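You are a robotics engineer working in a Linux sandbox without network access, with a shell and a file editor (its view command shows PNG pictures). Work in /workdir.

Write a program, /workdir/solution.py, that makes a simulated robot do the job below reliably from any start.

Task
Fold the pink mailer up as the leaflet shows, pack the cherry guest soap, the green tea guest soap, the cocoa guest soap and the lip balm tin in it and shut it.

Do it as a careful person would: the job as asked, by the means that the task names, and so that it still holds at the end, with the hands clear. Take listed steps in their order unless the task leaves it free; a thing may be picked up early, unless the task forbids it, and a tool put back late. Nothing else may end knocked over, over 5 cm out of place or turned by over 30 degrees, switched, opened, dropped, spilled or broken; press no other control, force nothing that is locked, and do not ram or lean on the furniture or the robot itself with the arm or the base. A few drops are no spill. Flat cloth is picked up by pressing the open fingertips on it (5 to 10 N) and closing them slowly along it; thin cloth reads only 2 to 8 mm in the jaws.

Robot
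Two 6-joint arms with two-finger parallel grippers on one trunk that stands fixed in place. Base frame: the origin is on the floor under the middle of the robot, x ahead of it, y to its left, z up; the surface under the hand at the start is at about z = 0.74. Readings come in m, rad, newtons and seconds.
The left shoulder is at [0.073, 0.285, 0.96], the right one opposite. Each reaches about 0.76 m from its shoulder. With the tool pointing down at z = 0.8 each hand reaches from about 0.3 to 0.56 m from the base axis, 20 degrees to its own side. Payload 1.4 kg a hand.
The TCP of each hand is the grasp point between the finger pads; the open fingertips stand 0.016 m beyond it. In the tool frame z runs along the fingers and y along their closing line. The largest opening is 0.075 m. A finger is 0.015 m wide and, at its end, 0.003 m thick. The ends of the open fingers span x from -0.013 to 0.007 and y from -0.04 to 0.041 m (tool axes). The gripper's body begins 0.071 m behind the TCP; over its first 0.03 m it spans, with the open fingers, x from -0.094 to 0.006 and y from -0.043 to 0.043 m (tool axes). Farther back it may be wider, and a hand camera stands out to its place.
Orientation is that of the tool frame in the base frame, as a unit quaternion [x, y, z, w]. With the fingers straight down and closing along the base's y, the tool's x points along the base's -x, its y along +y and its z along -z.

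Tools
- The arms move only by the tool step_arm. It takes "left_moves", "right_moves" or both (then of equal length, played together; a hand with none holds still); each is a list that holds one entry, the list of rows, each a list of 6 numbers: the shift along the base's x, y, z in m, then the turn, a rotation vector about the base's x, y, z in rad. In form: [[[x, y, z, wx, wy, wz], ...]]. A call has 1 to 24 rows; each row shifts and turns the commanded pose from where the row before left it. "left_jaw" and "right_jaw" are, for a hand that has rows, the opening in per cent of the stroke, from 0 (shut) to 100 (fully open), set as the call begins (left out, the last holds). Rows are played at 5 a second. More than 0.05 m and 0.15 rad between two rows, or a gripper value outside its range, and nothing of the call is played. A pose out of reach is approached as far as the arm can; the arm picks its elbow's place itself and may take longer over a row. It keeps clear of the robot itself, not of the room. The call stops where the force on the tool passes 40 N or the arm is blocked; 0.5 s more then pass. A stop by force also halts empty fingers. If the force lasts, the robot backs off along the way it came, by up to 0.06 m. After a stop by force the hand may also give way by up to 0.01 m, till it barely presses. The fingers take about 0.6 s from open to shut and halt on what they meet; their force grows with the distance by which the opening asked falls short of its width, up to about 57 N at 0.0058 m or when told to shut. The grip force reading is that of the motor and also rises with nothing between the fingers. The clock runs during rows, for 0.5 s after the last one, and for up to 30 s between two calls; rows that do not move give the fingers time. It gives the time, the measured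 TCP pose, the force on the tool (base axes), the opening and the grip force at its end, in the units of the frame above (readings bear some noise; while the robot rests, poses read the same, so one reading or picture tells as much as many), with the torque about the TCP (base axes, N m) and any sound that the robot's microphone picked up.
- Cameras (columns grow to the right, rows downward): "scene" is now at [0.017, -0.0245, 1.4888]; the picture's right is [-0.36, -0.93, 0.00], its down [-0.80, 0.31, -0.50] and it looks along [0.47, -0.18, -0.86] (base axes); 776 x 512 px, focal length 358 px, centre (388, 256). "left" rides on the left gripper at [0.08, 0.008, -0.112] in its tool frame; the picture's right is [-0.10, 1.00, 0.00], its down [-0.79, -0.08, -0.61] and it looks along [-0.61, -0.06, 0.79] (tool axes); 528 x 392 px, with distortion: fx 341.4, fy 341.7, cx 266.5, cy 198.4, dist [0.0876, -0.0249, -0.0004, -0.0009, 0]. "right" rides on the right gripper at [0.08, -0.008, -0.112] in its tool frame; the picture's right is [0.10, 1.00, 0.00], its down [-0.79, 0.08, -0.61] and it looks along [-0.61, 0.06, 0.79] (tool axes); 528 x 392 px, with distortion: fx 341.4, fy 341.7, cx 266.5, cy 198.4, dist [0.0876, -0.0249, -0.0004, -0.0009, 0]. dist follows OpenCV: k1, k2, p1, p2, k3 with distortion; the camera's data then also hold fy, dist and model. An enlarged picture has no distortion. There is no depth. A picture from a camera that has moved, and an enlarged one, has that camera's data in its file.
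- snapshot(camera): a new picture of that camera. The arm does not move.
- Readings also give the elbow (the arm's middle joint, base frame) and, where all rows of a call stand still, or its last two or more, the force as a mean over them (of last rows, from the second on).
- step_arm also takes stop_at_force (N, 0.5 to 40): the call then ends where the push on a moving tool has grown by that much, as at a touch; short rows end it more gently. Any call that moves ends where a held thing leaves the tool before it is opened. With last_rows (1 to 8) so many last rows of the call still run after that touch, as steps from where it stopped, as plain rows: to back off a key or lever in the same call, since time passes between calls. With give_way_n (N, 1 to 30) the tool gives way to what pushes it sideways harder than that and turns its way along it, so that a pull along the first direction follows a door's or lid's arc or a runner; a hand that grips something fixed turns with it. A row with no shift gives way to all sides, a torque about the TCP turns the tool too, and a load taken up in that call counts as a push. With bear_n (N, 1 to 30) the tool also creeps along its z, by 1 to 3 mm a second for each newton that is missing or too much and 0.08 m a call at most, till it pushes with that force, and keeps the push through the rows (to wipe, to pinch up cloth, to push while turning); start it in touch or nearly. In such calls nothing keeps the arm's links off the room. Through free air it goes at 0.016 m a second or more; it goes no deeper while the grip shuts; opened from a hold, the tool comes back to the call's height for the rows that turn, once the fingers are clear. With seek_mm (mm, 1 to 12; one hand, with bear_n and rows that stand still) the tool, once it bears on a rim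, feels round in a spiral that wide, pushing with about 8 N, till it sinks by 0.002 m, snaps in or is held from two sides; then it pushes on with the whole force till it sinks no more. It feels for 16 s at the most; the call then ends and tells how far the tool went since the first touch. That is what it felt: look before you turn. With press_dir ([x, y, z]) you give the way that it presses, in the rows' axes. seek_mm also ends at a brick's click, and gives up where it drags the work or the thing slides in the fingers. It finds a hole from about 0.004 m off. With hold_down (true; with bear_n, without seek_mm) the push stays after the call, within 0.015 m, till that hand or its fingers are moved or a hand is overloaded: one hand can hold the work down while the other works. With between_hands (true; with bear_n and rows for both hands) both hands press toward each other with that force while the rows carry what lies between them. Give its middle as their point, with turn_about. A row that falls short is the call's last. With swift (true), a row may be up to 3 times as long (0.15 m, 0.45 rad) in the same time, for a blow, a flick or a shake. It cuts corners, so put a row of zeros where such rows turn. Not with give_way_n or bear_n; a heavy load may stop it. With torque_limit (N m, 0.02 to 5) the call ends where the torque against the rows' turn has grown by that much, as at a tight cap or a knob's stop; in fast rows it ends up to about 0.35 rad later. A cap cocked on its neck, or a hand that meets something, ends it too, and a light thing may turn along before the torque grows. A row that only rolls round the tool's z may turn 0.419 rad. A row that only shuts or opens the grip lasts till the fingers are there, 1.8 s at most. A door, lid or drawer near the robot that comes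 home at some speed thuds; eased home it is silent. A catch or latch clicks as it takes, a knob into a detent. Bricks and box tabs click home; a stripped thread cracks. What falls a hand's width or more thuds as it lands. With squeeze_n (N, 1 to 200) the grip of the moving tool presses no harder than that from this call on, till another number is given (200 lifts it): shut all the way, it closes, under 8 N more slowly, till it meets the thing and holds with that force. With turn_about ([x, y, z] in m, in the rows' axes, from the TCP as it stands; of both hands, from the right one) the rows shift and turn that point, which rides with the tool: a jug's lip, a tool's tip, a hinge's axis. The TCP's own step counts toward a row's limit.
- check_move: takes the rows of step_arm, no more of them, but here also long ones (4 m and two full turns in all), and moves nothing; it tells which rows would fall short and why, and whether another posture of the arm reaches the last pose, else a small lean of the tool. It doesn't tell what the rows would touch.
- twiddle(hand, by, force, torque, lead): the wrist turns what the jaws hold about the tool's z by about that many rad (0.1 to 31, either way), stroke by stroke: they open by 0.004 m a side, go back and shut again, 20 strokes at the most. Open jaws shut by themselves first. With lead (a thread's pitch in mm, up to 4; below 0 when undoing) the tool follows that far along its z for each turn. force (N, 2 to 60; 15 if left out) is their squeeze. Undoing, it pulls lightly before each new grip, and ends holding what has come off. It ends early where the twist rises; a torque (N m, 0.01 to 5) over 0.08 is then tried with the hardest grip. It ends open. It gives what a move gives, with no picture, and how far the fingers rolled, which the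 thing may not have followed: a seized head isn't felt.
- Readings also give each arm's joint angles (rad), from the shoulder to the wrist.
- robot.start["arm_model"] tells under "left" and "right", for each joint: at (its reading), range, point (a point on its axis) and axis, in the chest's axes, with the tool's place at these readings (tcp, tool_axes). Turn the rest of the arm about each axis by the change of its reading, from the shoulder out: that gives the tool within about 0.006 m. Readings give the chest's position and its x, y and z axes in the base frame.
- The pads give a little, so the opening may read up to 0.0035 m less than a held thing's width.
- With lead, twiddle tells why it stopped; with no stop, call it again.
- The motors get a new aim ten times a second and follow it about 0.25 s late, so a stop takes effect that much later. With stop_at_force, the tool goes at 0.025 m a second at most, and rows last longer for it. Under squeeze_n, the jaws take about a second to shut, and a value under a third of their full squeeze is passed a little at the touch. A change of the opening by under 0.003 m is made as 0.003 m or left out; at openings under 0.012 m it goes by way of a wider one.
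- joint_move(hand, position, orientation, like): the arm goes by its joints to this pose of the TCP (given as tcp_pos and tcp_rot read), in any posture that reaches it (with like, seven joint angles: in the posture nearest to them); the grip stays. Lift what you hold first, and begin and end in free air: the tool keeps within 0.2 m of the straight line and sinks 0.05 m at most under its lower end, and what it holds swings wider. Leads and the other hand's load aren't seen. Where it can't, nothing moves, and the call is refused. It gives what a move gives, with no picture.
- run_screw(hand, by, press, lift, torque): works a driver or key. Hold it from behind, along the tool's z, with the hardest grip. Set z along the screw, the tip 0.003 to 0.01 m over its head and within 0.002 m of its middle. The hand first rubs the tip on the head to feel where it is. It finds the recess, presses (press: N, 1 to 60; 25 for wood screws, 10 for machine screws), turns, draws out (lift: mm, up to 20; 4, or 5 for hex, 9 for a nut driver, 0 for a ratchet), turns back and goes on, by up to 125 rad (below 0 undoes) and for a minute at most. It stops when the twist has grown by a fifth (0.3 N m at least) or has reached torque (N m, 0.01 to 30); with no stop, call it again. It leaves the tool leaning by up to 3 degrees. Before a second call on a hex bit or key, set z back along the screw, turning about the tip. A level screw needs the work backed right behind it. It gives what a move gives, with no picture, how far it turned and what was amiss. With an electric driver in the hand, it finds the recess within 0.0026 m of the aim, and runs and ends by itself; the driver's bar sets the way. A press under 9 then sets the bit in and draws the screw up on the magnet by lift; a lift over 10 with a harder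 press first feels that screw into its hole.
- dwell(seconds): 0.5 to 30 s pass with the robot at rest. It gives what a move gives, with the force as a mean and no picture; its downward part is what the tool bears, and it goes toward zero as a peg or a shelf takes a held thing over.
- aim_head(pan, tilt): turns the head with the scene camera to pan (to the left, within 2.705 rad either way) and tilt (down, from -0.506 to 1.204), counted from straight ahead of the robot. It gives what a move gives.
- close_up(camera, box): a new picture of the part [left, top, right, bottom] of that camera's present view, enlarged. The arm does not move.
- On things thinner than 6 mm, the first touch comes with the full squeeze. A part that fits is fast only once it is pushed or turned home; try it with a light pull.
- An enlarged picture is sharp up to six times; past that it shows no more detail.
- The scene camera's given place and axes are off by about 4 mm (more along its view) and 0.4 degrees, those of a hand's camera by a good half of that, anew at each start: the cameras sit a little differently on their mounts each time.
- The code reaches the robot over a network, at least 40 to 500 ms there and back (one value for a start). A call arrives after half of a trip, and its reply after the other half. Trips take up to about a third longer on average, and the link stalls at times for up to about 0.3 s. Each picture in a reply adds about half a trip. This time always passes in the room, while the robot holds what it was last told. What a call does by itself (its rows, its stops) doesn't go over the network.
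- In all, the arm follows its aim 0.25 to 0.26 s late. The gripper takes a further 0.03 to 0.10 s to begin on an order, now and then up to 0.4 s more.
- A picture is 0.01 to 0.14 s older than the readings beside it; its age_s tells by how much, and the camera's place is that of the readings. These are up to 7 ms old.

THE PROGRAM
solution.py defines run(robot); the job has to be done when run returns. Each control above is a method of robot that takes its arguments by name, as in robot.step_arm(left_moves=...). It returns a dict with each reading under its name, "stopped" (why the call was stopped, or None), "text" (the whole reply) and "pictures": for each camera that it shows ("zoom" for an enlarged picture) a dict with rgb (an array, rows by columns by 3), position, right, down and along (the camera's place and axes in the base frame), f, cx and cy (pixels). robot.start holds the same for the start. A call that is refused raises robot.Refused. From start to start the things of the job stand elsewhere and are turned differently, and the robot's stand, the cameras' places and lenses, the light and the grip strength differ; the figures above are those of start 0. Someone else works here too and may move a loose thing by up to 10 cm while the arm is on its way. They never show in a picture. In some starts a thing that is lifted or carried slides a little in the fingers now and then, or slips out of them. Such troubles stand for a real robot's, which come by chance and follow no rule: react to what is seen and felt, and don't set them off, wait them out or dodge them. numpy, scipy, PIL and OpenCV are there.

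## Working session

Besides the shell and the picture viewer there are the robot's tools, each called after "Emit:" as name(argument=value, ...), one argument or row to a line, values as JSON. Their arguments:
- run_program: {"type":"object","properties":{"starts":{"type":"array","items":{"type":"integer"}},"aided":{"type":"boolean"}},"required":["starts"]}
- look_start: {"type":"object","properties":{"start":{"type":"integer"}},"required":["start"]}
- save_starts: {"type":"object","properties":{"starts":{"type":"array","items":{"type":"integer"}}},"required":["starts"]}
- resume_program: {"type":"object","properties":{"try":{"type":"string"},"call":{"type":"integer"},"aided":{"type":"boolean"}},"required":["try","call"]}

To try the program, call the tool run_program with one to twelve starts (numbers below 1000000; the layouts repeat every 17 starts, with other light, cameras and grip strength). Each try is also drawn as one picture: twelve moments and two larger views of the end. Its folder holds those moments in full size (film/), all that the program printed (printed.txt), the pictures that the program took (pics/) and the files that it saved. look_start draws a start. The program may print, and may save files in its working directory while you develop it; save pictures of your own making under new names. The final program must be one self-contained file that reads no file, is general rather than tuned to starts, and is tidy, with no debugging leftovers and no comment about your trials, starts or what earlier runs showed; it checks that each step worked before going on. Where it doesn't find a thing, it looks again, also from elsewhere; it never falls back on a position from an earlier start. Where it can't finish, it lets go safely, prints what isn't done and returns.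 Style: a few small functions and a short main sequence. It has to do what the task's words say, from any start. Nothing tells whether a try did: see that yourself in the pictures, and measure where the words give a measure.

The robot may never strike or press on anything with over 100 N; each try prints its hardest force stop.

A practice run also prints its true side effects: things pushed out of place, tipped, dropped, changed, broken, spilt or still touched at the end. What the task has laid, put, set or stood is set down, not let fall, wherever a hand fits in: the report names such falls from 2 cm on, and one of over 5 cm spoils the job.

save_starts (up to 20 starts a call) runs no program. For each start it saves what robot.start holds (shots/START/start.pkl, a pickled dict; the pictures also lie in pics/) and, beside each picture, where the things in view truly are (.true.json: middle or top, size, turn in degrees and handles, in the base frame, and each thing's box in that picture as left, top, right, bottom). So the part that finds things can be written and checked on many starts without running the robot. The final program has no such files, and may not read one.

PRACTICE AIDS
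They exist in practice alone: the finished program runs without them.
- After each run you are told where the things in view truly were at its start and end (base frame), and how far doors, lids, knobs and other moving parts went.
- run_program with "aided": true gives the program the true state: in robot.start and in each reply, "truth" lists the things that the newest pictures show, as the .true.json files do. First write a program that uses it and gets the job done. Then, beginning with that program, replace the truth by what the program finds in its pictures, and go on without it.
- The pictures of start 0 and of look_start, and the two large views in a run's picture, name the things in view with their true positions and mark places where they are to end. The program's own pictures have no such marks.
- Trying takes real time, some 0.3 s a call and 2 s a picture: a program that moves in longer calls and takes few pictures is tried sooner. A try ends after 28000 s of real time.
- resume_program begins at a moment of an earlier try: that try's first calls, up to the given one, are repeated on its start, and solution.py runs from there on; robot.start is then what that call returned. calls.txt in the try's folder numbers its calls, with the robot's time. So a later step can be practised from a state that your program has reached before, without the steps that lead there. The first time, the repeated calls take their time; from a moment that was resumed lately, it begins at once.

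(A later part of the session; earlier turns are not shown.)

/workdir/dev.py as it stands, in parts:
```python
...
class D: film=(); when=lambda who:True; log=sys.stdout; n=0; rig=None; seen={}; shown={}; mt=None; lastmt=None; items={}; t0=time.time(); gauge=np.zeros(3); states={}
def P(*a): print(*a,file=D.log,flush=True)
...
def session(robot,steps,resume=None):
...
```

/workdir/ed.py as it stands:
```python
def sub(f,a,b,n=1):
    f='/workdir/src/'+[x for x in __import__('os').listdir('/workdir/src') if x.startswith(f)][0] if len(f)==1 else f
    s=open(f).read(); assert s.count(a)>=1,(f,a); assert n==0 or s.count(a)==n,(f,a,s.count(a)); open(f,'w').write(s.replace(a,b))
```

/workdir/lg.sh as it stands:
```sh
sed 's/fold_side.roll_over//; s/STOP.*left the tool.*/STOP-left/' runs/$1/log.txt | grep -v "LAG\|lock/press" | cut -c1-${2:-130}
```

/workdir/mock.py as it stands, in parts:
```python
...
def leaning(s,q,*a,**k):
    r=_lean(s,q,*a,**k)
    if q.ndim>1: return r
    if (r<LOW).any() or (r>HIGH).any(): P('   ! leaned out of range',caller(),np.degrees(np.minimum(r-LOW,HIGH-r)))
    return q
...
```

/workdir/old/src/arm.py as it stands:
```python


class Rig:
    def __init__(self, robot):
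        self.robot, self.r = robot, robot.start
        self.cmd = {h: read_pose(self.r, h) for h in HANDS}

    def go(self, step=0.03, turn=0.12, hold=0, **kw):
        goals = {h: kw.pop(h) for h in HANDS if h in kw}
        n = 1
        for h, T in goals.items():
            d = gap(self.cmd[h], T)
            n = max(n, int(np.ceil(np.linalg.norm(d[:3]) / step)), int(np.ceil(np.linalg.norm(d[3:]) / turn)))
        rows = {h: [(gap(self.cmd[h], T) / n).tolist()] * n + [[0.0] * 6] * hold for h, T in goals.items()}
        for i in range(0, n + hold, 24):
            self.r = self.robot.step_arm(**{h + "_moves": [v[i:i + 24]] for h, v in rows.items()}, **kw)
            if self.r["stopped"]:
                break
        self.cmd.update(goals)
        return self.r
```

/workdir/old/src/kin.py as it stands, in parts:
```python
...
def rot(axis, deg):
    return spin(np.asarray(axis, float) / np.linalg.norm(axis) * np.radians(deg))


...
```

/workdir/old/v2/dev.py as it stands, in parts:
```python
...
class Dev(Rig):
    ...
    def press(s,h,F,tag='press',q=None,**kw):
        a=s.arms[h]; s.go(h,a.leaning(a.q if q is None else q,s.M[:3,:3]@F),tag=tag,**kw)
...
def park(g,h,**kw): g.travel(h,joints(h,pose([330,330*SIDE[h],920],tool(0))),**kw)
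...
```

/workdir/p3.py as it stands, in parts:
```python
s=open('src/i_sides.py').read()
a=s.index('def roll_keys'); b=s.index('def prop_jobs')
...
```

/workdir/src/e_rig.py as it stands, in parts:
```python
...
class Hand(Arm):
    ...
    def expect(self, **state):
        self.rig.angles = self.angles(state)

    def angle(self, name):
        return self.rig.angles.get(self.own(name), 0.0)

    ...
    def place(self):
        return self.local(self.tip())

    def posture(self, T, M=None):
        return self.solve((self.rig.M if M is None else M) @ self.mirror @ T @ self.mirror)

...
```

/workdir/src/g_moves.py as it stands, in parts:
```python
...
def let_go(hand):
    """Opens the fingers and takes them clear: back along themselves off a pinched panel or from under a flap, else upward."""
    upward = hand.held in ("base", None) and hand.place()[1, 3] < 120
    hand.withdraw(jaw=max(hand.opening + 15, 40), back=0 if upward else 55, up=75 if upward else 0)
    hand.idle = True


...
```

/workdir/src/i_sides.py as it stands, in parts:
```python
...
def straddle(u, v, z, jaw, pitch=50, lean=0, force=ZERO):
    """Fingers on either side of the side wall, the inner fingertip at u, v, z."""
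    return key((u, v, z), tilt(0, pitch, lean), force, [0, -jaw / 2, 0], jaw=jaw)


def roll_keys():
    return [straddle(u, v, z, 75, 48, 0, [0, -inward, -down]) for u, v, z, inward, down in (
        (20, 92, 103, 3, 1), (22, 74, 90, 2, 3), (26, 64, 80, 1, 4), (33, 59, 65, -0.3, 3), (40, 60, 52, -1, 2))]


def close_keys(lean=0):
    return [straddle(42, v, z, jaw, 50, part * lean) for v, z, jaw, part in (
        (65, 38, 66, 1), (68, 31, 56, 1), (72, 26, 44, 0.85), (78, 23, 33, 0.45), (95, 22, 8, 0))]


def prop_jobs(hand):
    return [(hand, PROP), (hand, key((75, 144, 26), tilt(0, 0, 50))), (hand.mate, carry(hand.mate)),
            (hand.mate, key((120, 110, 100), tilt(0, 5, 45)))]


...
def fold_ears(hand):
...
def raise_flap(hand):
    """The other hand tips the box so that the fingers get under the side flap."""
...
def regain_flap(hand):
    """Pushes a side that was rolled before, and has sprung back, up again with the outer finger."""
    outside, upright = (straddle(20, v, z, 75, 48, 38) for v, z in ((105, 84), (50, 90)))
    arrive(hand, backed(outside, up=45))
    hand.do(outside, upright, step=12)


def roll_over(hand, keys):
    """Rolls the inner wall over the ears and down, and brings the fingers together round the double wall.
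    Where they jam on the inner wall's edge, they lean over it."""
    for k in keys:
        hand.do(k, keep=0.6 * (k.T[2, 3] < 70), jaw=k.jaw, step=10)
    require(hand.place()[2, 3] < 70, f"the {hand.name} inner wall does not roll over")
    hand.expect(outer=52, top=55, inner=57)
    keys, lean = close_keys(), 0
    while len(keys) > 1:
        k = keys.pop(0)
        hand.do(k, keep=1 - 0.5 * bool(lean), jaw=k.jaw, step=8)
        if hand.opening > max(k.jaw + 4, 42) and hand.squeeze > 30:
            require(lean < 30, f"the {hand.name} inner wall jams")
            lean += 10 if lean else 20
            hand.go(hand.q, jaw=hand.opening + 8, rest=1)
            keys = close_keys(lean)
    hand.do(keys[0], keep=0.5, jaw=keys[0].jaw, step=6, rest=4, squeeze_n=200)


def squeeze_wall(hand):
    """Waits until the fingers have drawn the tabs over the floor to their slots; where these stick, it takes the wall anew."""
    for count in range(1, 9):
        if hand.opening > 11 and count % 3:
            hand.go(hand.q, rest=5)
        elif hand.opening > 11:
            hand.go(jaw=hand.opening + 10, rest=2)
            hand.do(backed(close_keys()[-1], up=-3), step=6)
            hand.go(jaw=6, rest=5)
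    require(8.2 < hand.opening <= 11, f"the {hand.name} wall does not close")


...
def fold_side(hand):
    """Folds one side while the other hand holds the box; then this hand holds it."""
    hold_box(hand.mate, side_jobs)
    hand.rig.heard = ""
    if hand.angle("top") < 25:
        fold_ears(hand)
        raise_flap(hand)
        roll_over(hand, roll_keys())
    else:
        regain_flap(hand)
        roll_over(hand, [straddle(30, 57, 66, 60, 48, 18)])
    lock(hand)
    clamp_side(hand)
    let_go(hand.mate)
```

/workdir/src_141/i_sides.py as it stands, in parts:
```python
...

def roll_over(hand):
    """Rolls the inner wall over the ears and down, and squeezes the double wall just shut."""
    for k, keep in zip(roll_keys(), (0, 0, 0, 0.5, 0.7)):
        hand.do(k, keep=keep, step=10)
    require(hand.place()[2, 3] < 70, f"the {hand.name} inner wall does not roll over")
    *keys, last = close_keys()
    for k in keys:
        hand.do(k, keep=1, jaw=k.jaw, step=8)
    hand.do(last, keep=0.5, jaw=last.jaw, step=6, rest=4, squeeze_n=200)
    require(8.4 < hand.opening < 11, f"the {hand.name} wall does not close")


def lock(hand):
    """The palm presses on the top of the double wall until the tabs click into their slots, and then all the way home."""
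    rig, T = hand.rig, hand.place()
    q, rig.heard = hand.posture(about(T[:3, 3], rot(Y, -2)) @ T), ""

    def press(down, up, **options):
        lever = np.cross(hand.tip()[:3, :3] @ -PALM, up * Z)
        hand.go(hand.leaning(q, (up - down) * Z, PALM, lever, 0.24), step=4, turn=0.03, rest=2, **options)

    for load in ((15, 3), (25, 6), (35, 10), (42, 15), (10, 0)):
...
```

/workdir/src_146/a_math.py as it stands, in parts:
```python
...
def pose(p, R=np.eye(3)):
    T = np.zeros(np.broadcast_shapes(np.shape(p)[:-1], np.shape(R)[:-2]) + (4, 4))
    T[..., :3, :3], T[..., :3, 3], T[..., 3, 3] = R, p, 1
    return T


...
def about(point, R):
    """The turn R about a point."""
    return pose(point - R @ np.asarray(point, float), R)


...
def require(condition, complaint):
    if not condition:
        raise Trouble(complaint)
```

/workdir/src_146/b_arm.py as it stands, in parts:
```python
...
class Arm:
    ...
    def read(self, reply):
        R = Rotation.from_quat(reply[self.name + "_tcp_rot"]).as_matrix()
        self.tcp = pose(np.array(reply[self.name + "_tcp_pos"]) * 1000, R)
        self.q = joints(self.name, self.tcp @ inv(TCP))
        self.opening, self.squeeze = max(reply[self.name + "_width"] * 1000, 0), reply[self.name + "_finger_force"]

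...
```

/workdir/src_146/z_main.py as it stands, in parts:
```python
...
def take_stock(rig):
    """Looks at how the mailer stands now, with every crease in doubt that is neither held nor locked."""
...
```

```bash
cd /workdir && sed -n '/=== 248/,$p' runs/156_start8/log.txt | sed 's/STOP.*left the tool.*/STOP-left/; s/lock.press//' | cut -c1-100 | grep -v LAG; sed -n '/^269/,$p' runs/152_start8/log.txt | sed 's/STOP.*left the tool.*/STOP-left/; s/lock.press//' | cut -c1-100
```

```text
=== 248 lock left t=346 real=32
249 lock/squeeze_wall l[54 98 41]P[0 -1 -1]w17.5/41 li=118 lt=46 lbe=90
250 lock/squeeze_wall l[54 102 41]P[0 -1 -0]w9.5/27 li=123 lt=54 lo=90
251  l[52 102 38]P[-2 2 -3]w8.7/22 li=121 lt=59
252  l[51 103 35]P[-0 2 -9]w8.7/23 
253  l[50 103 34]P[0 3 -12]w8.7/23 
254  l[50 103 34]P[1 3 -13]w8.7/24 
255  l[50 103 34]P[2 2 -14]w8.7/24 
256  l[53 102 37]P[1 1 -9]w9.1/24 li=119 lt=60
257  l[41 104 21]P[-1 3 -11]w14.8/0 li=109 lt=66
258 lock l[49 101 30]P[-1 1 2]w15.2/1 li=112 lt=61
259 lock l[50 102 31]P[-0 0 1]w9.5/4 rbe=88 li=120 M[374 -92 -5 0]
260  l[50 102 31]P[0 0 0]w9.5/4  STOP-left
261  l[48 102 28]P[-1 2 -4]w9.5/4 
262  l[46 103 25]P[-1 3 -7]w9.5/4 li=118
263  l[44 104 23]P[-1 3 -8]w9.5/4 li=116 lt=64
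264  l[44 105 22]P[-1 4 -7]w9.5/4 
265  l[44 103 23]P[-1 3 -9]w9.5/4 
266  l[48 102 27]P[-1 2 -4]w9.5/5 li=114 lt=66
267  l[42 102 20]P[-2 3 -10]w14.4/0 li=104 lt=70 B=85
268 lock l[49 101 29]P[-3 2 3]w14.8/0 li=108 lt=66
269 lock l[49 103 29]P[-2 1 2]w8.7/52 li=114
270  l[47 102 26]P[-2 2 -3]w8.7/52 
271  l[45 103 24]P[-2 3 -6]w8.7/53 
272  l[43 104 22]P[-2 4 -8]w8.7/52 
273  l[43 104 22]P[-1 4 -7]w8.7/52 
274  l[44 104 23]P[-2 4 -8]w8.7/52 
275  l[47 103 26]P[-2 2 -3]w8.7/53 
276  l[41 102 20]P[-2 3 -10]w14.4/0 li=106 lt=70
277 lock l[48 102 28]P[-2 1 3]w14.8/0 li=109 lt=66
278 lock l[48 102 29]P[-1 1 2]w9.9/1 li=114
279  l[45 103 25]P[-2 2 -3]w9.9/1 
280  l[44 103 24]P[-2 3 -6]w9.5/1 li=113
281  l[43 104 22]P[-1 4 -8]w9.5/1 lt=68
282  l[42 105 21]P[-1 4 -7]w9.9/2 li=109 lt=71
283  l[43 104 22]P[-1 4 -8]w9.9/2 
284  l[46 103 26]P[-1 2 -4]w9.9/2 
285  l[40 104 19]P[-1 3 -11]w14.4/0 
286 lock l[48 102 30]P[-1 1 2]w14.8/1 lt=67
287 lock l[48 102 32]P[-1 1 2]w12.9/1 li=113 lt=62
288 lock/squeeze_wall l[47 102 31]P[0 -0 -0]w9.1/14 li=115 lt=65
289  l[43 104 25]P[-1 2 -3]w9.9/1 
290  l[42 104 23]P[-1 3 -5]w8.7/52 li=110 lt=70
291  l[40 104 21]P[-1 4 -7]w8.7/52 
292  l[40 105 21]P[-1 4 -6]w8.7/52 
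293  l[40 104 21]P[-1 4 -7]w8.7/52 
294  l[44 103 25]P[-2 2 -2]w8.7/52 
295  l[39 103 20]P[-1 3 -10]w14.4/0 li=106
296 lock l[46 102 28]P[-1 1 3]w14.8/0 li=108 lt=67
297 lock l[46 103 29]P[-1 1 3]w9.9/1 li=113
298  l[43 104 25]P[-1 2 -3]w9.9/1 
299  l[42 104 23]P[-1 3 -5]w9.9/2 li=110 lt=70
300  l[40 105 21]P[-1 4 -8]w9.9/1 li=108 lt=72
301  l[40 105 21]P[-0 4 -7]w9.9/2 li=103 lt=77
302  l[41 105 21]P[-1 4 -8]w9.9/2 li=102 lt=79
303  l[44 104 24]P[-1 2 -3]w9.9/2 
304  l[39 104 19]P[-1 3 -10]w14.8/0 li=99 lt=80 [click, click]
305 lock l[47 105 28]P[-0 0 2]w14.8/0 
=== 305 END t=517 real=477
269 lock l[47 100 27]P[0 0 0]w9.1/2 li=111 lt=69 STOP-left
270 lock l[46 100 26]P[-0 0 0]w9.1/2 
   LAG 0.16
271  l[44 100 24]P[0 1 -6]w9.1/2 
272  l[43 101 22]P[-1 2 -7]w9.1/2 li=109 lt=71
273  l[41 103 19]P[0 2 -10]w9.5/3 li=100 lt=80 [click, click]
274  l[42 103 19]P[0 3 -10]w9.5/3 li=97 lt=83
   LAG 0.16
275  l[41 101 17]P[0 2 -14]w14.4/0 li=92 lt=88 B=86
   LAG 0.20
276 lock l[48 99 25]P[0 0 -2]w14.4/0 
   LAG 0.16
=== 276 END t=424 real=795
```

```bash
cd /workdir && cat > p4.py <<'EOF'
from ed import sub
sub('i','''    rest = hand.posture(about(hand.place()[:3, 3], rot(Y, -2)) @ hand.place())
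''','''    rest = hand.posture(pose(np.minimum(hand.place()[:3, 3], [45, 199, 25]), rot(Y, -2) @ hand.place()[:3, :3]))
''')
sub('i','for count in range(6):\n        if count:','for count in range(8):\n        if count:')
EOF
python3 p4.py
```

```text
(no output)
```

Emit:
resume_program(
  try="146_start8",
  call=238,
  aided=true,
)

```text
start 8: the program ran to its end; ended at 508 s after 67 calls; force stops 0; side effects: order board was pushed out of place; mailer right back ear is still touched; mailer left side is still touched; mailer right front ear is still touched; mailer left roll is still touched; picture: runs/157_start8/film.png
truly, at the start (base frame, m): pink mailer middle [0.317, -0.068, 0.741], turned -85.0 degrees; cherry guest soap middle [0.292, 0.235, 0.757], turned -107.0 degrees; pink mailer inside top [0.321, -0.067, 0.743], turned -85.0 degrees; green tea guest soap middle [0.388, 0.206, 0.757], turned -107.0 degrees; cocoa guest soap middle [0.401, -0.453, 0.757], turned 67.0 degrees; lip balm tin middle [0.309, -0.414, 0.757], turned 67.0 degrees; pink mailer right inner wall middle [0.334, -0.271, 0.741], turned to 0.0 degrees (shut 90.0, open 0.0); pink mailer right wall top middle [0.331, -0.237, 0.741], turned to 0.0 degrees (shut 90.0, open 0.0); pink mailer left outer wall middle [0.306, 0.067, 0.741], turned to 0.0 degrees (shut 90.0, open 0.0); pink mailer right outer wall middle [0.329, -0.202, 0.741], turned to 0.0 degrees (shut 90.0, open 0.0); pink mailer left wall top middle [0.303, 0.102, 0.741], turned to 0.0 degrees (shut 90.0, open 0.0); pink mailer left front ear middle [0.212, 0.052, 0.741], turned to -0.0 degrees (shut 90.0, open 0.0); pink mailer right front ear middle [0.234, -0.204, 0.741], turned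 to -0.0 degrees (shut 90.0, open 0.0); pink mailer left inner wall middle [0.3, 0.136, 0.741], turned to 0.0 degrees (shut 90.0, open 0.0); pink mailer left back ear middle [0.4, 0.068, 0.741], turned to 0.0 degrees (shut 90.0, open 0.0); pink mailer right back ear middle [0.422, -0.188, 0.741], turned to 0.0 degrees (shut 90.0, open 0.0)
truly, at the end (base frame, m): pink mailer middle [0.375, -0.096, 0.741], turned -94.0 degrees; cherry guest soap middle [0.227, 0.269, 0.757], turned -132.0 degrees; pink mailer inside top [0.379, -0.097, 0.743], turned -94.0 degrees; cocoa guest soap middle [0.401, -0.453, 0.757], turned 67.0 degrees; lip balm tin middle [0.309, -0.414, 0.757], turned 67.0 degrees; pink mailer left back ear middle [0.419, 0.001, 0.774], turned to 89.5 degrees (shut 90.0, open 0.0); pink mailer right back ear middle [0.406, -0.199, 0.774], turned to 89.8 degrees (shut 90.0, open 0.0); pink mailer left inner wall middle [0.381, 0.0, 0.774], turned to 96.9 degrees (shut 90.0, open 0.0); pink mailer left outer wall middle [0.382, 0.007, 0.773], turned to 89.6 degrees (shut 90.0, open 0.0); pink mailer left wall top middle [0.381, 0.004, 0.805], turned to 82.3 degrees (shut 90.0, open 0.0); pink mailer right outer wall middle [0.366, -0.231, 0.742], turned to 0.6 degrees (shut 90.0, open 0.0); pink mailer right front ear middle [0.33, -0.194, 0.775], turned to 88.9 degrees (shut 90.0, open 0.0); pink mailer left front ear middle [0.343, 0.006, 0.775], turned to 89.5 degrees (shut 90.0, open 0.0); pink mailer right wall top middle [0.363, -0.266, 0.742], turned to 0.0 degrees (shut 90.0, open 0.0); pink mailer left lid wing middle [0.455, 0.014, 0.868], turned to 1.3 degrees (shut 90.0, open 0.0); pink mailer back wall middle [0.441, -0.101, 0.773], turned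 to 85.5 degrees (shut 90.0, open 0.0)
truly, parts that move: pink mailer right inner wall turns from 90 (shut) to 0 (open) degrees: 0 at the start, 0 to 0 on the way, 0 at the end; pink mailer right wall top turns from 90 (shut) to 0 (open) degrees: 0 at the start, 0 to 0 on the way, 0 at the end; pink mailer left outer wall turns from 90 (shut) to 0 (open) degrees: 0 at the start, 0 to 91.7 on the way, 89.6 at the end; pink mailer right outer wall turns from 90 (shut) to 0 (open) degrees: 0 at the start, 0 to 0.8 on the way, 0.6 at the end; pink mailer left wall top turns from 90 (shut) to 0 (open) degrees: 0 at the start, 0 to 82.7 on the way, 82.3 at the end; pink mailer left front ear turns from 90 (shut) to 0 (open) degrees: -0 at the start, -0 to 100.9 on the way, 89.5 at the end; pink mailer right front ear turns from 90 (shut) to 0 (open) degrees: -0 at the start, -0 to 90.3 on the way, 88.9 at the end; pink mailer left inner wall turns from 90 (shut) to 0 (open) degrees: 0 at the start, 0 to 123.4 on the way, 96.9 at the end
```

```bash
cd /workdir; sed 's/STOP.*left the tool.*/STOP-left/; s/lock.press//' runs/157_start8/log.txt | cut -c1-100 | grep -v LAG | tail -n +6
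```

```text
243 roll_over l[36 94 52]P[-0 3 -4] li=84 lt=32 lbe=95 lfe=94
244 roll_over l[43 88 44]P[0 4 -4]w66.1/1 li=92 lt=29 lo=89 lbe=93 lfe=90
245 roll_over l[44 85 41]P[2 4 -5]w56.2/1 li=99 lt=27
246 roll_over l[45 87 38]P[4 4 -8]w45.2/21 li=107 lt=23
247 roll_over l[49 91 37]P[6 3 -13]w37.6/42 li=112 rfe=88 M[372 -92 -4 0]
248 roll_over l[53 94 39]P[5 1 -12]w27.7/46 rbe=88 li=115 lt=32 M[374 -91 -5 0]
=== 248 lock left t=346 real=37
249 lock/squeeze_wall l[55 97 42]P[0 -1 -1]w18.6/44 li=117 lt=43 lbe=90
250 lock/squeeze_wall l[56 101 42]P[0 -1 -0]w10.3/27 li=123 lt=52
251  l[53 100 37]P[0 0 -8]w9.1/21 li=120 lt=59
252  l[51 101 35]P[1 1 -13]w9.1/21 
253  l[51 102 34]P[1 1 -16]w9.1/22 
254  l[50 102 33]P[2 2 -15]w9.1/22 
255  l[51 101 34]P[2 1 -16]w9.1/22 
256  l[54 101 37]P[2 -1 -12]w9.1/22 li=119 lt=61
257  l[45 101 23]P[-1 2 -14]w14.8/0 li=102 lt=72
258 lock l[52 99 32]P[-1 -0 -1]w15.2/1 
259 lock l[52 100 32]P[-0 -1 -2]w9.9/5 li=113 lt=67 M[374 -93 -5 0]
260  l[50 100 30]P[-1 1 -6]w9.9/5 
261  l[48 101 27]P[-1 1 -9]w9.9/5 
262  l[46 103 24]P[-1 2 -11]w9.9/6 li=110 lt=70
263  l[46 103 24]P[-1 2 -10]w9.9/6 lt=72
264  l[46 103 24]P[-1 2 -11]w9.9/6 li=108
265  l[50 100 30]P[-1 0 -7]w9.9/6 
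266  l[45 100 24]P[-1 2 -14]w14.8/0 lt=70
267 lock l[52 98 32]P[-0 -0 -2]w14.8/0 
268 lock l[53 99 34]P[0 0 0]w8.7/52 rbe=89 li=111 M[376 -95 -4 0] STOP-left
269 lock l[51 98 32]P[0 -0 -2]w8.7/51 lt=68 B=85
270  l[49 98 30]P[-0 1 -7]w8.7/52 
271  l[47 99 27]P[-0 2 -10]w8.7/52 
272  l[45 100 25]P[-1 2 -11]w8.7/52 
273  l[45 101 24]P[-0 3 -11]w8.7/51 
274  l[45 100 25]P[-0 2 -12]w8.7/52 
275  l[49 98 30]P[-0 1 -7]w8.7/52 
276  l[44 98 23]P[-1 2 -14]w14.8/1 li=102 lt=71
277 lock l[51 96 32]P[-1 0 -1]w14.8/1 
278 lock l[52 98 34]P[0 0 0]w10.3/2 li=111 lt=68 STOP-left
279 lock l[51 98 32]P[0 -0 -2]w10.6/2 
280  l[48 97 29]P[0 1 -7]w8.7/41 
281  l[47 98 27]P[-0 2 -9]w8.7/40 
282  l[45 99 25]P[-0 2 -11]w8.7/41 
283  l[45 101 24]P[-0 3 -10]w8.7/40 
284  l[45 100 25]P[-0 2 -11]w8.7/41 
285  l[49 97 29]P[0 1 -7]w8.7/40 
286  l[44 98 23]P[-1 2 -13]w13.3/3 li=104 lt=70
287 lock l[49 95 31]P[0 0 -2]w13.3/3 
288 lock l[51 97 33]P[0 0 0]w8.7/52 li=111 STOP-left
289 lock l[50 97 32]P[1 -0 -2]w8.7/52 
290  l[48 97 29]P[0 1 -7]w8.7/52 lt=69
291  l[46 98 26]P[-0 2 -9]w8.7/52 
292  l[44 100 24]P[-1 2 -10]w8.7/52 
293  l[44 100 24]P[-0 3 -10]w8.7/52 
294  l[44 100 24]P[-0 2 -11]w8.7/52 
295  l[48 97 29]P[-1 1 -6]w8.7/52 
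296  l[43 97 23]P[-1 2 -13]w14.8/1 li=101 lt=72
297 lock l[50 95 32]P[-0 0 -1]w14.8/1 
298 lock l[50 97 32]P[1 -0 -2]w9.5/5 li=113 lt=67
299  l[48 97 29]P[-0 1 -7]w9.5/4 
300  l[46 98 27]P[-0 2 -9]w9.5/4 li=109 lt=71
301  l[44 100 24]P[-0 2 -11]w9.9/5 li=103 lt=77
302  l[44 101 23]P[-0 3 -11]w9.9/5 li=100 lt=80 [click, click]
303  l[44 101 23]P[-0 3 -11]w9.9/5 
304  l[44 98 22]P[0 2 -15]w14.4/0 li=97 lt=83
305 lock l[51 97 31]P[0 -0 -2]w14.8/0 
=== 305 END t=508 real=524
```

```bash
cd /workdir && cat > solution.py <<'EOF'
exec(open('/workdir/dev.py').read())
def steps(rig):
    h=rig.hands['left']; rig.heard=''
    roll_over(h,roll_keys()); squeeze_wall(h)
    rest=h.posture(pose(np.minimum(h.place()[:3, 3], [45, 199, 25]), rot(Y, -2) @ h.place()[:3, :3]))
    h.go(h.leaning(rest,-24*Z,PALM,ZERO,0.24),step=4,turn=0.03,jaw=15,rest=3); h.go(rest)
    out={}
    for rep in range(4):
        for name,o in dict(j9=dict(jaw=9,squeeze_n=200),s6=dict(jaw=0,squeeze_n=6),s3=dict(jaw=0,squeeze_n=3),j7s5=dict(jaw=7,squeeze_n=5),s10=dict(jaw=0,squeeze_n=10)).items():
            h.go(jaw=16,rest=1,squeeze_n=200); n=D.n; h.go(rest=9,**o)
            out.setdefault(name,[]).append(f'{h.opening:.1f}/{h.squeeze:.0f}'+'*'*(D.n-n-1)+f"({D.seen['left_top']+D.seen['left_inner']+D.seen['left_outer']:.0f})")
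    for k,v in out.items(): P('RES',k,*v)
def run(robot): session(robot,steps,('146_start8',238))
EOF
```

```text
(no output)
```

Emit:
resume_program(
  try="146_start8",
  call=238,
  aided=true,
)

```text
start 8: the program ran to its end; ended at 450 s after 58 calls; force stops 0; side effects: order board was pushed out of place; mailer right back ear is still touched; mailer left side is still touched; mailer left inner is still touched; mailer right front ear is still touched; picture: runs/158_start8/film.png
truly, at the start (base frame, m): pink mailer middle [0.317, -0.068, 0.741], turned -85.0 degrees; cherry guest soap middle [0.292, 0.235, 0.757], turned -107.0 degrees; pink mailer inside top [0.321, -0.067, 0.743], turned -85.0 degrees; green tea guest soap middle [0.388, 0.206, 0.757], turned -107.0 degrees; cocoa guest soap middle [0.401, -0.453, 0.757], turned 67.0 degrees; lip balm tin middle [0.309, -0.414, 0.757], turned 67.0 degrees; pink mailer right inner wall middle [0.334, -0.271, 0.741], turned to 0.0 degrees (shut 90.0, open 0.0); pink mailer right wall top middle [0.331, -0.237, 0.741], turned to 0.0 degrees (shut 90.0, open 0.0); pink mailer left outer wall middle [0.306, 0.067, 0.741], turned to 0.0 degrees (shut 90.0, open 0.0); pink mailer right outer wall middle [0.329, -0.202, 0.741], turned to 0.0 degrees (shut 90.0, open 0.0); pink mailer left wall top middle [0.303, 0.102, 0.741], turned to 0.0 degrees (shut 90.0, open 0.0); pink mailer left front ear middle [0.212, 0.052, 0.741], turned to -0.0 degrees (shut 90.0, open 0.0); pink mailer right front ear middle [0.234, -0.204, 0.741], turned to -0.0 degrees (shut 90.0, open 0.0); pink mailer left inner wall middle [0.3, 0.136, 0.741], turned to 0.0 degrees (shut 90.0, open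 0.0); pink mailer left back ear middle [0.4, 0.068, 0.741], turned to 0.0 degrees (shut 90.0, open 0.0); pink mailer right back ear middle [0.422, -0.188, 0.741], turned to 0.0 degrees (shut 90.0, open 0.0)
truly, at the end (base frame, m): pink mailer middle [0.373, -0.095, 0.741], turned -93.0 degrees; cherry guest soap middle [0.227, 0.269, 0.757], turned -132.0 degrees; pink mailer inside top [0.377, -0.095, 0.743], turned -93.0 degrees; cocoa guest soap middle [0.401, -0.453, 0.757], turned 67.0 degrees; lip balm tin middle [0.309, -0.414, 0.757], turned 67.0 degrees; pink mailer left back ear middle [0.417, 0.003, 0.774], turned to 90.0 degrees (shut 90.0, open 0.0); pink mailer right back ear middle [0.405, -0.197, 0.774], turned to 89.5 degrees (shut 90.0, open 0.0); pink mailer left inner wall middle [0.379, 0.002, 0.777], turned to 119.6 degrees (shut 90.0, open 0.0); pink mailer left outer wall middle [0.379, 0.008, 0.773], turned to 90.4 degrees (shut 90.0, open 0.0); pink mailer left wall top middle [0.379, 0.005, 0.806], turned to 60.0 degrees (shut 90.0, open 0.0); pink mailer right outer wall middle [0.365, -0.229, 0.742], turned to 0.6 degrees (shut 90.0, open 0.0); pink mailer right front ear middle [0.328, -0.193, 0.775], turned to 88.2 degrees (shut 90.0, open 0.0); pink mailer left front ear middle [0.34, 0.007, 0.775], turned to 90.0 degrees (shut 90.0, open 0.0); pink mailer right wall top middle [0.363, -0.264, 0.742], turned to 0.0 degrees (shut 90.0, open 0.0); pink mailer left lid wing middle [0.452, 0.016, 0.868], turned to 1.4 degrees (shut 90.0, open 0.0); pink mailer back wall middle [0.44, -0.099, 0.773], turned to 85.5 degrees (shut 90.0, open 0.0)
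truly, parts that move: pink mailer right inner wall turns from 90 (shut) to 0 (open) degrees: 0 at the start, 0 to 0 on the way, 0 at the end; pink mailer right wall top turns from 90 (shut) to 0 (open) degrees: 0 at the start, 0 to 0 on the way, 0 at the end; pink mailer left outer wall turns from 90 (shut) to 0 (open) degrees: 0 at the start, 0 to 91.7 on the way, 90.4 at the end; pink mailer right outer wall turns from 90 (shut) to 0 (open) degrees: 0 at the start, 0 to 0.8 on the way, 0.6 at the end; pink mailer left wall top turns from 90 (shut) to 0 (open) degrees: 0 at the start, 0 to 67.5 on the way, 60 at the end; pink mailer left front ear turns from 90 (shut) to 0 (open) degrees: -0 at the start, -0 to 100.8 on the way, 90 at the end; pink mailer right front ear turns from 90 (shut) to 0 (open) degrees: -0 at the start, -0 to 90.3 on the way, 88.2 at the end; pink mailer left inner wall turns from 90 (shut) to 0 (open) degrees: 0 at the start, 0 to 123.4 on the way, 119.6 at the end
```

```bash
cd /workdir; grep -E "RES|FAIL" runs/158_start8/log.txt
```

```text
RES j9 8.7/52*(270) 8.7/14(270) 9.1/7*(270) 9.1/8*(270)
RES s6 8.7/25(270) 9.1/8(270) 8.7/24(270) 8.7/26(270)
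RES s3 11.0/2(268) 12.5/2(265) 11.0/2(268) 9.1/5(270)
RES j7s5 9.9/3(269) 9.5/5(270) 9.1/8(270) 8.7/23(270)
RES s10 9.1/13(270) 8.7/19(270) 8.7/22(270) 8.7/19(270)
```

```bash
cd /workdir && cat > p5.py <<'EOF'
from ed import sub
sub('i','''def lock(hand):''','''def squeeze_lightly(hand):
    """Holds the double wall just shut, since a firm squeeze keeps the tabs from sliding into their slots."""
    force = 5
    for _ in range(4):
        hand.go(jaw=7, rest=8, squeeze_n=force)
        if hand.opening < 10.2 and hand.squeeze < 15:
            return
        force += 2.5 if hand.opening > 10.2 else -0.5
        hand.go(jaw=16, rest=1, squeeze_n=200)
    hand.go(jaw=8, rest=5)


def lock(hand):''')
sub('i','''    rig, jaw = hand.rig, 8
    squeeze_wall(hand)
''','''    rig = hand.rig
    squeeze_wall(hand)
''')
sub('i','''    for count in range(8):
        if count:
            hand.go(jaw=jaw, rest=5)
            squeeze_wall(hand)
        jaw = np.clip(jaw + (hand.squeeze - 10) / 12, 7, 10)
''','''    for count in range(7):
        if count:
            squeeze_lightly(hand)
''')
sub('i','press(24, 0, jaw=15, rest=10 if "click" in rig.heard else 4)','press(24, 0, jaw=15, squeeze_n=200, rest=15 if "click" in rig.heard else 4)')
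EOF
python3 p5.py; for s in 2 3 4 5 7 9 13 14 16; do echo -n "$s: "; awk '/=== .* lock /{n=0;f=1} /lock\/press/{n++} /click/&&f{printf "%d ",n; f=0}' runs/146_start$s/log.txt; echo -n " | "; done
cat > solution.py <<'EOF'
exec(open('/workdir/dev.py').read())
def steps(rig):
    h=rig.hands['left']; rig.heard=''
    roll_over(h,roll_keys()); squeeze_wall(h)
    let_go(h); h.park(); take_stock(rig); fold_side(h)
def run(robot): session(robot,steps,('146_start8',238))
EOF
```

```text
2: 14 7  | 3: 11 7  | 4: 14 7  | 5: 11 6  | 7: 3 7  | 9: 7 3  | 13: 4 3  | 14: 7 3  | 16: 4 3  | 
```

Emit:
resume_program(
  try="146_start8",
  call=238,
  aided=true,
)

```text
start 8: the program ran to its end; ended at 387 s after 39 calls; force stops 0; side effects: order board was pushed out of place; mailer right back ear is still touched; mailer left roll is still touched; mailer left inner is still touched; mailer right front ear is still touched; picture: runs/159_start8/film.png
truly, at the start (base frame, m): pink mailer middle [0.317, -0.068, 0.741], turned -85.0 degrees; cherry guest soap middle [0.292, 0.235, 0.757], turned -107.0 degrees; pink mailer inside top [0.321, -0.067, 0.743], turned -85.0 degrees; green tea guest soap middle [0.388, 0.206, 0.757], turned -107.0 degrees; cocoa guest soap middle [0.401, -0.453, 0.757], turned 67.0 degrees; lip balm tin middle [0.309, -0.414, 0.757], turned 67.0 degrees; pink mailer right inner wall middle [0.334, -0.271, 0.741], turned to 0.0 degrees (shut 90.0, open 0.0); pink mailer right wall top middle [0.331, -0.237, 0.741], turned to 0.0 degrees (shut 90.0, open 0.0); pink mailer left outer wall middle [0.306, 0.067, 0.741], turned to 0.0 degrees (shut 90.0, open 0.0); pink mailer right outer wall middle [0.329, -0.202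, 0.741], turned to 0.0 degrees (shut 90.0, open 0.0); pink mailer left wall top middle [0.303, 0.102, 0.741], turned to 0.0 degrees (shut 90.0, open 0.0); pink mailer left front ear middle [0.212, 0.052, 0.741], turned to -0.0 degrees (shut 90.0, open 0.0); pink mailer right front ear middle [0.234, -0.204, 0.741], turned to -0.0 degrees (shut 90.0, open 0.0); pink mailer left inner wall middle [0.3, 0.136, 0.741], turned to 0.0 degrees (shut 90.0, open 0.0); pink mailer left back ear middle [0.4, 0.068, 0.741], turned to 0.0 degrees (shut 90.0, open 0.0); pink mailer right back ear middle [0.422, -0.188, 0.741], turned to 0.0 degrees (shut 90.0, open 0.0)
truly, at the end (base frame, m): pink mailer middle [0.376, -0.094, 0.741], turned -96.0 degrees; cherry guest soap middle [0.227, 0.269, 0.757], turned -132.0 degrees; pink mailer inside top [0.38, -0.094, 0.743], turned -96.0 degrees; green tea guest soap middle [0.301, 0.202, 0.757], turned -132.0 degrees; cocoa guest soap middle [0.401, -0.453, 0.757], turned 67.0 degrees; lip balm tin middle [0.309, -0.414, 0.757], turned 67.0 degrees; pink mailer right back ear middle [0.403, -0.198, 0.774], turned to 88.1 degrees (shut 90.0, open 0.0); pink mailer left back ear middle [0.425, 0.001, 0.774], turned to 90.0 degrees (shut 90.0, open 0.0); pink mailer left outer wall middle [0.391, 0.034, 0.76], turned to 36.1 degrees (shut 90.0, open 0.0); pink mailer left inner wall middle [0.391, 0.034, 0.797], turned to 95.7 degrees (shut 90.0, open 0.0); pink mailer right outer wall middle [0.361, -0.228, 0.742], turned to 0.7 degrees (shut 90.0, open 0.0); pink mailer left wall top middle [0.394, 0.061, 0.782], turned to 24.7 degrees (shut 90.0, open 0.0); pink mailer right front ear middle [0.323, -0.189, 0.777], turned to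 88.1 degrees (shut 90.0, open 0.0); pink mailer left front ear middle [0.345, 0.012, 0.777], turned to 85.9 degrees (shut 90.0, open 0.0); pink mailer right wall top middle [0.357, -0.263, 0.742], turned to 0.0 degrees (shut 90.0, open 0.0); pink mailer left lid wing middle [0.463, 0.013, 0.868], turned to 1.4 degrees (shut 90.0, open 0.0)
truly, parts that move: pink mailer right inner wall turns from 90 (shut) to 0 (open) degrees: 0 at the start, 0 to 0 on the way, -0 at the end; pink mailer right wall top turns from 90 (shut) to 0 (open) degrees: 0 at the start, 0 to 0 on the way, 0 at the end; pink mailer left outer wall turns from 90 (shut) to 0 (open) degrees: 0 at the start, 0 to 91.7 on the way, 36.1 at the end; pink mailer right outer wall turns from 90 (shut) to 0 (open) degrees: 0 at the start, 0 to 0.8 on the way, 0.7 at the end; pink mailer left wall top turns from 90 (shut) to 0 (open) degrees: 0 at the start, 0 to 54 on the way, 24.7 at the end; pink mailer left front ear turns from 90 (shut) to 0 (open) degrees: -0 at the start, -0 to 100.8 on the way, 85.9 at the end; pink mailer right front ear turns from 90 (shut) to 0 (open) degrees: -0 at the start, -0 to 90.3 on the way, 88.1 at the end; pink mailer left inner wall turns from 90 (shut) to 0 (open) degrees: 0 at the start, 0 to 123.4 on the way, 95.7 at the end
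```

```bash
cd /workdir; bash lg.sh 159_start8 | sed -n '/let_go/,$p'
```

```text
251 let_go/withdraw l[55 102 42]P[-0 -0 0]w10.3/24 
252 let_go/withdraw l[56 99 44]P[-0 0 -0]w40.3/0 li=108 lt=40
253 let_go/withdraw l[53 102 107]P[-2 1 2]w39.9/0 li=72 lt=27 lo=51 lfe=87
255 park/travel l[-35 325 106]P[-0 0 -1]w39.9/0 F=77
=== 256 take_stock t=359 real=73
259 track  320/0.70 323/0.70 335/0.73 moved [3 0 -2] err [-0.6 -1.5  0.4] rbe85(88) li59(72) ro3(1) lt57(27) rfe88(88) lw2(1) lo52
=== 259 hold_box right t=361 real=84
   place l [365 -100 -5] -> [365 -100 -5] 2.3 [38 60 26 99] [15 57 10 99] rim 55
260 hold_box/press_down r[38 99 17]P[-3 1 -6]w2.3/52 
263 track  331/0.74 moved [0 0 0] err [-0.3 -1.2  0.4] li60(72) lt57(27) lbe11(90) lfe92(87) 
264 hold_box/press_down r[38 99 17]P[-3 1 -6]w2.3/52 
267 track  230/0.68 moved [-0 -0 -0] err [-0.5 -1.3  0.4] li60(72) lt58(27) lbe11(90) 
268 fold_side/regain_flap l[23 90 66]P[5 -5 -5] lo=72
=== 268 roll_over left t=376 real=120
269  l[28 85 56]P[-2 1 2]w60.0/0 li=81 lt=29 lo=81 M[374 -92 -5 0]
270  l[40 88 42]P[-1 1 1]w65.7/1 li=86 lt=23 lo=75 M[376 -93 -6 0]
271  l[42 88 41]P[4 1 -3]w63.5/52 li=102 lt=8 lo=77
272  l[42 87 42]P[0 0 -1]w71.4/0 li=72 lt=20 lo=74
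273  l[47 98 28]P[1 -2 -1]w66.5/0 li=78 lt=30 lo=53
274  l[45 99 27]P[1 -2 -1]w62.3/52 li=95 lt=15 lo=52
275  l[47 101 27]P[-1 0 1]w70.7/0 li=86 lt=24 lo=49
276  l[48 106 25]P[3 -5 -3]w65.7/1 li=83 lt=33 lo=39
277  l[48 107 22]P[7 -8 -7]w63.1/52 li=96 lt=25 lo=36
FAILED Trouble('the left inner wall jams')   require
=== 277 FAILED t=387 real=152
```

```bash
cd /workdir && cat > p6.py <<'EOF'
from ed import sub
s=open('src/i_sides.py').read()
a=s.index('def close_keys'); b=s.index('def prop_jobs')
s=s[:a]+'''def close_keys(again=False):
    """The inner finger leads the inner wall down. On a second go it leans over that wall's edge, and the outer one props."""
    rows = ((52, 68, 64, 22), (58, 53, 53, 20), (63, 40, 47, 20), (69, 31, 41, 17), (74, 26, 35, 12), (79, 23, 29, 6)) if again else (
        (65, 38, 66, 0), (68, 31, 56, 0), (72, 26, 44, 0), (78, 23, 33, 0))
    return [straddle(42, v, z, jaw, 50, lean) for v, z, jaw, lean in (*rows, (95, 22, 8, 0))]


'''+s[b:]
a=s.index('def roll_over'); b=s.index('def squeeze_wall')
s=s[:a]+'''def roll_over(hand):
    """Rolls the inner wall over the ears and down."""
    for k in roll_keys():
        hand.do(k, keep=0.6 * (k.T[2, 3] < 70), step=10)
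    require(hand.place()[2, 3] < 70, f"the {hand.name} inner wall does not roll over")
    hand.expect(outer=52, top=55, inner=57)


def close_wall(hand, again):
    """Brings the fingers together round the double wall; tells whether they get there without jamming on its edge."""
    *keys, last = close_keys(again)
    for k in keys:
        hand.do(k, keep=0.5 if again else 1, jaw=k.jaw, step=8, squeeze_n=200)
        if hand.opening > max(k.jaw + 4, 46) and hand.squeeze > 30:
            hand.go(hand.q, jaw=66, rest=1)
            return False
    hand.do(last, keep=0.5, jaw=last.jaw, step=6, rest=4)
    return True


'''+s[b:]
a=s.index('    if hand.angle("top") < 25'); b=s.index('    lock(hand)\n    clamp')
s=s[:a]+'''    again = hand.angle("top") >= 25
    if again:
        regain_flap(hand)
    else:
        fold_ears(hand)
        raise_flap(hand)
        roll_over(hand)
    require(close_wall(hand, again) or close_wall(hand, True), f"the {hand.name} inner wall jams")
'''+s[b:]
open('src/i_sides.py','w').write(s)
EOF
python3 p6.py; cat > solution.py <<'EOF'
exec(open('/workdir/dev.py').read())
def steps(rig):
    global roll_keys, close_keys
    h=rig.hands['left']; rig.heard=''
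    roll_keys=lambda:[straddle(u, v, z, 75, 48, 0, [0, -inward, -down]) for u, v, z, inward, down in ((20, 92, 103, 3, 1), (20, 73, 90, 2, 3), (20, 62, 80, 1, 4), (20, 54, 65, 0, 3), (40, 54, 52, 0, 2))]
    ck=close_keys
    close_keys=lambda again=False: ck(True) if again else [straddle(42, v, z, jaw) for v, z, jaw in ((60, 38, 66), (64, 31, 56), (70, 26, 44), (77, 23, 33), (95, 22, 8))]
    roll_over(h); P('first',close_wall(h,False)); P('second',close_wall(h,True)); squeeze_wall(h)
    let_go(h); h.park(); take_stock(rig); fold_side(h)
def run(robot): session(robot,steps,('146_start8',238))
EOF
```

```text
(no output)
```

Emit:
resume_program(
  try="146_start8",
  call=238,
  aided=true,
)

```text
start 8: the program ran to its end; ended at 367 s after 24 calls; force stops 0; side effects: order board was pushed out of place; mailer right back ear is still touched; mailer left side is still touched; mailer left roll is still touched; mailer left inner is still touched; mailer right front ear is still touched; picture: runs/160_start8/film.png
truly, at the start (base frame, m): pink mailer middle [0.317, -0.068, 0.741], turned -85.0 degrees; cherry guest soap middle [0.292, 0.235, 0.757], turned -107.0 degrees; pink mailer inside top [0.321, -0.067, 0.743], turned -85.0 degrees; green tea guest soap middle [0.388, 0.206, 0.757], turned -107.0 degrees; cocoa guest soap middle [0.401, -0.453, 0.757], turned 67.0 degrees; lip balm tin middle [0.309, -0.414, 0.757], turned 67.0 degrees; pink mailer right inner wall middle [0.334, -0.271, 0.741], turned to 0.0 degrees (shut 90.0, open 0.0); pink mailer right wall top middle [0.331, -0.237, 0.741], turned to 0.0 degrees (shut 90.0, open 0.0); pink mailer left outer wall middle [0.306, 0.067, 0.741], turned to 0.0 degrees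 (shut 90.0, open 0.0); pink mailer right outer wall middle [0.329, -0.202, 0.741], turned to 0.0 degrees (shut 90.0, open 0.0); pink mailer left wall top middle [0.303, 0.102, 0.741], turned to 0.0 degrees (shut 90.0, open 0.0); pink mailer left front ear middle [0.212, 0.052, 0.741], turned to -0.0 degrees (shut 90.0, open 0.0); pink mailer right front ear middle [0.234, -0.204, 0.741], turned to -0.0 degrees (shut 90.0, open 0.0); pink mailer left inner wall middle [0.3, 0.136, 0.741], turned to 0.0 degrees (shut 90.0, open 0.0); pink mailer left back ear middle [0.4, 0.068, 0.741], turned to 0.0 degrees (shut 90.0, open 0.0); pink mailer right back ear middle [0.422, -0.188, 0.741], turned to 0.0 degrees (shut 90.0, open 0.0)
truly, at the end (base frame, m): pink mailer middle [0.367, -0.09, 0.741], turned -92.0 degrees; cherry guest soap middle [0.227, 0.269, 0.757], turned -132.0 degrees; pink mailer inside top [0.371, -0.09, 0.743], turned -92.0 degrees; cocoa guest soap middle [0.401, -0.453, 0.757], turned 67.0 degrees; lip balm tin middle [0.309, -0.414, 0.757], turned 67.0 degrees; pink mailer left back ear middle [0.408, 0.007, 0.775], turned to 92.9 degrees (shut 90.0, open 0.0); pink mailer right back ear middle [0.402, -0.191, 0.775], turned to 89.3 degrees (shut 90.0, open 0.0); pink mailer left outer wall middle [0.37, 0.026, 0.771], turned to 66.6 degrees (shut 90.0, open 0.0); pink mailer right outer wall middle [0.362, -0.225, 0.742], turned to 0.7 degrees (shut 90.0, open 0.0); pink mailer left inner wall middle [0.37, 0.008, 0.809], turned to 89.6 degrees (shut 90.0, open 0.0); pink mailer left wall top middle [0.371, 0.039, 0.803], turned to 18.3 degrees (shut 90.0, open 0.0); pink mailer right front ear middle [0.319, -0.188, 0.778], turned to 90.0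 degrees (shut 90.0, open 0.0); pink mailer right wall top middle [0.361, -0.259, 0.742], turned to 0.0 degrees (shut 90.0, open 0.0); pink mailer left front ear middle [0.326, 0.012, 0.778], turned to 88.6 degrees (shut 90.0, open 0.0); pink mailer left lid wing middle [0.446, 0.023, 0.868], turned to 1.4 degrees (shut 90.0, open 0.0); pink mailer back wall middle [0.434, -0.092, 0.773], turned to 84.1 degrees (shut 90.0, open 0.0)
truly, parts that move: pink mailer right inner wall turns from 90 (shut) to 0 (open) degrees: 0 at the start, 0 to 0 on the way, 0 at the end; pink mailer right wall top turns from 90 (shut) to 0 (open) degrees: 0 at the start, 0 to 0 on the way, 0 at the end; pink mailer left outer wall turns from 90 (shut) to 0 (open) degrees: 0 at the start, 0 to 91.7 on the way, 66.6 at the end; pink mailer right outer wall turns from 90 (shut) to 0 (open) degrees: 0 at the start, 0 to 0.8 on the way, 0.7 at the end; pink mailer left wall top turns from 90 (shut) to 0 (open) degrees: 0 at the start, -3 to 53.7 on the way, 18.3 at the end; pink mailer left front ear turns from 90 (shut) to 0 (open) degrees: -0 at the start, -0 to 100.8 on the way, 88.6 at the end; pink mailer right front ear turns from 90 (shut) to 0 (open) degrees: -0 at the start, -0 to 90.3 on the way, 90 at the end; pink mailer left inner wall turns from 90 (shut) to 0 (open) degrees: 0 at the start, 0 to 111.4 on the way, 89.6 at the end
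```

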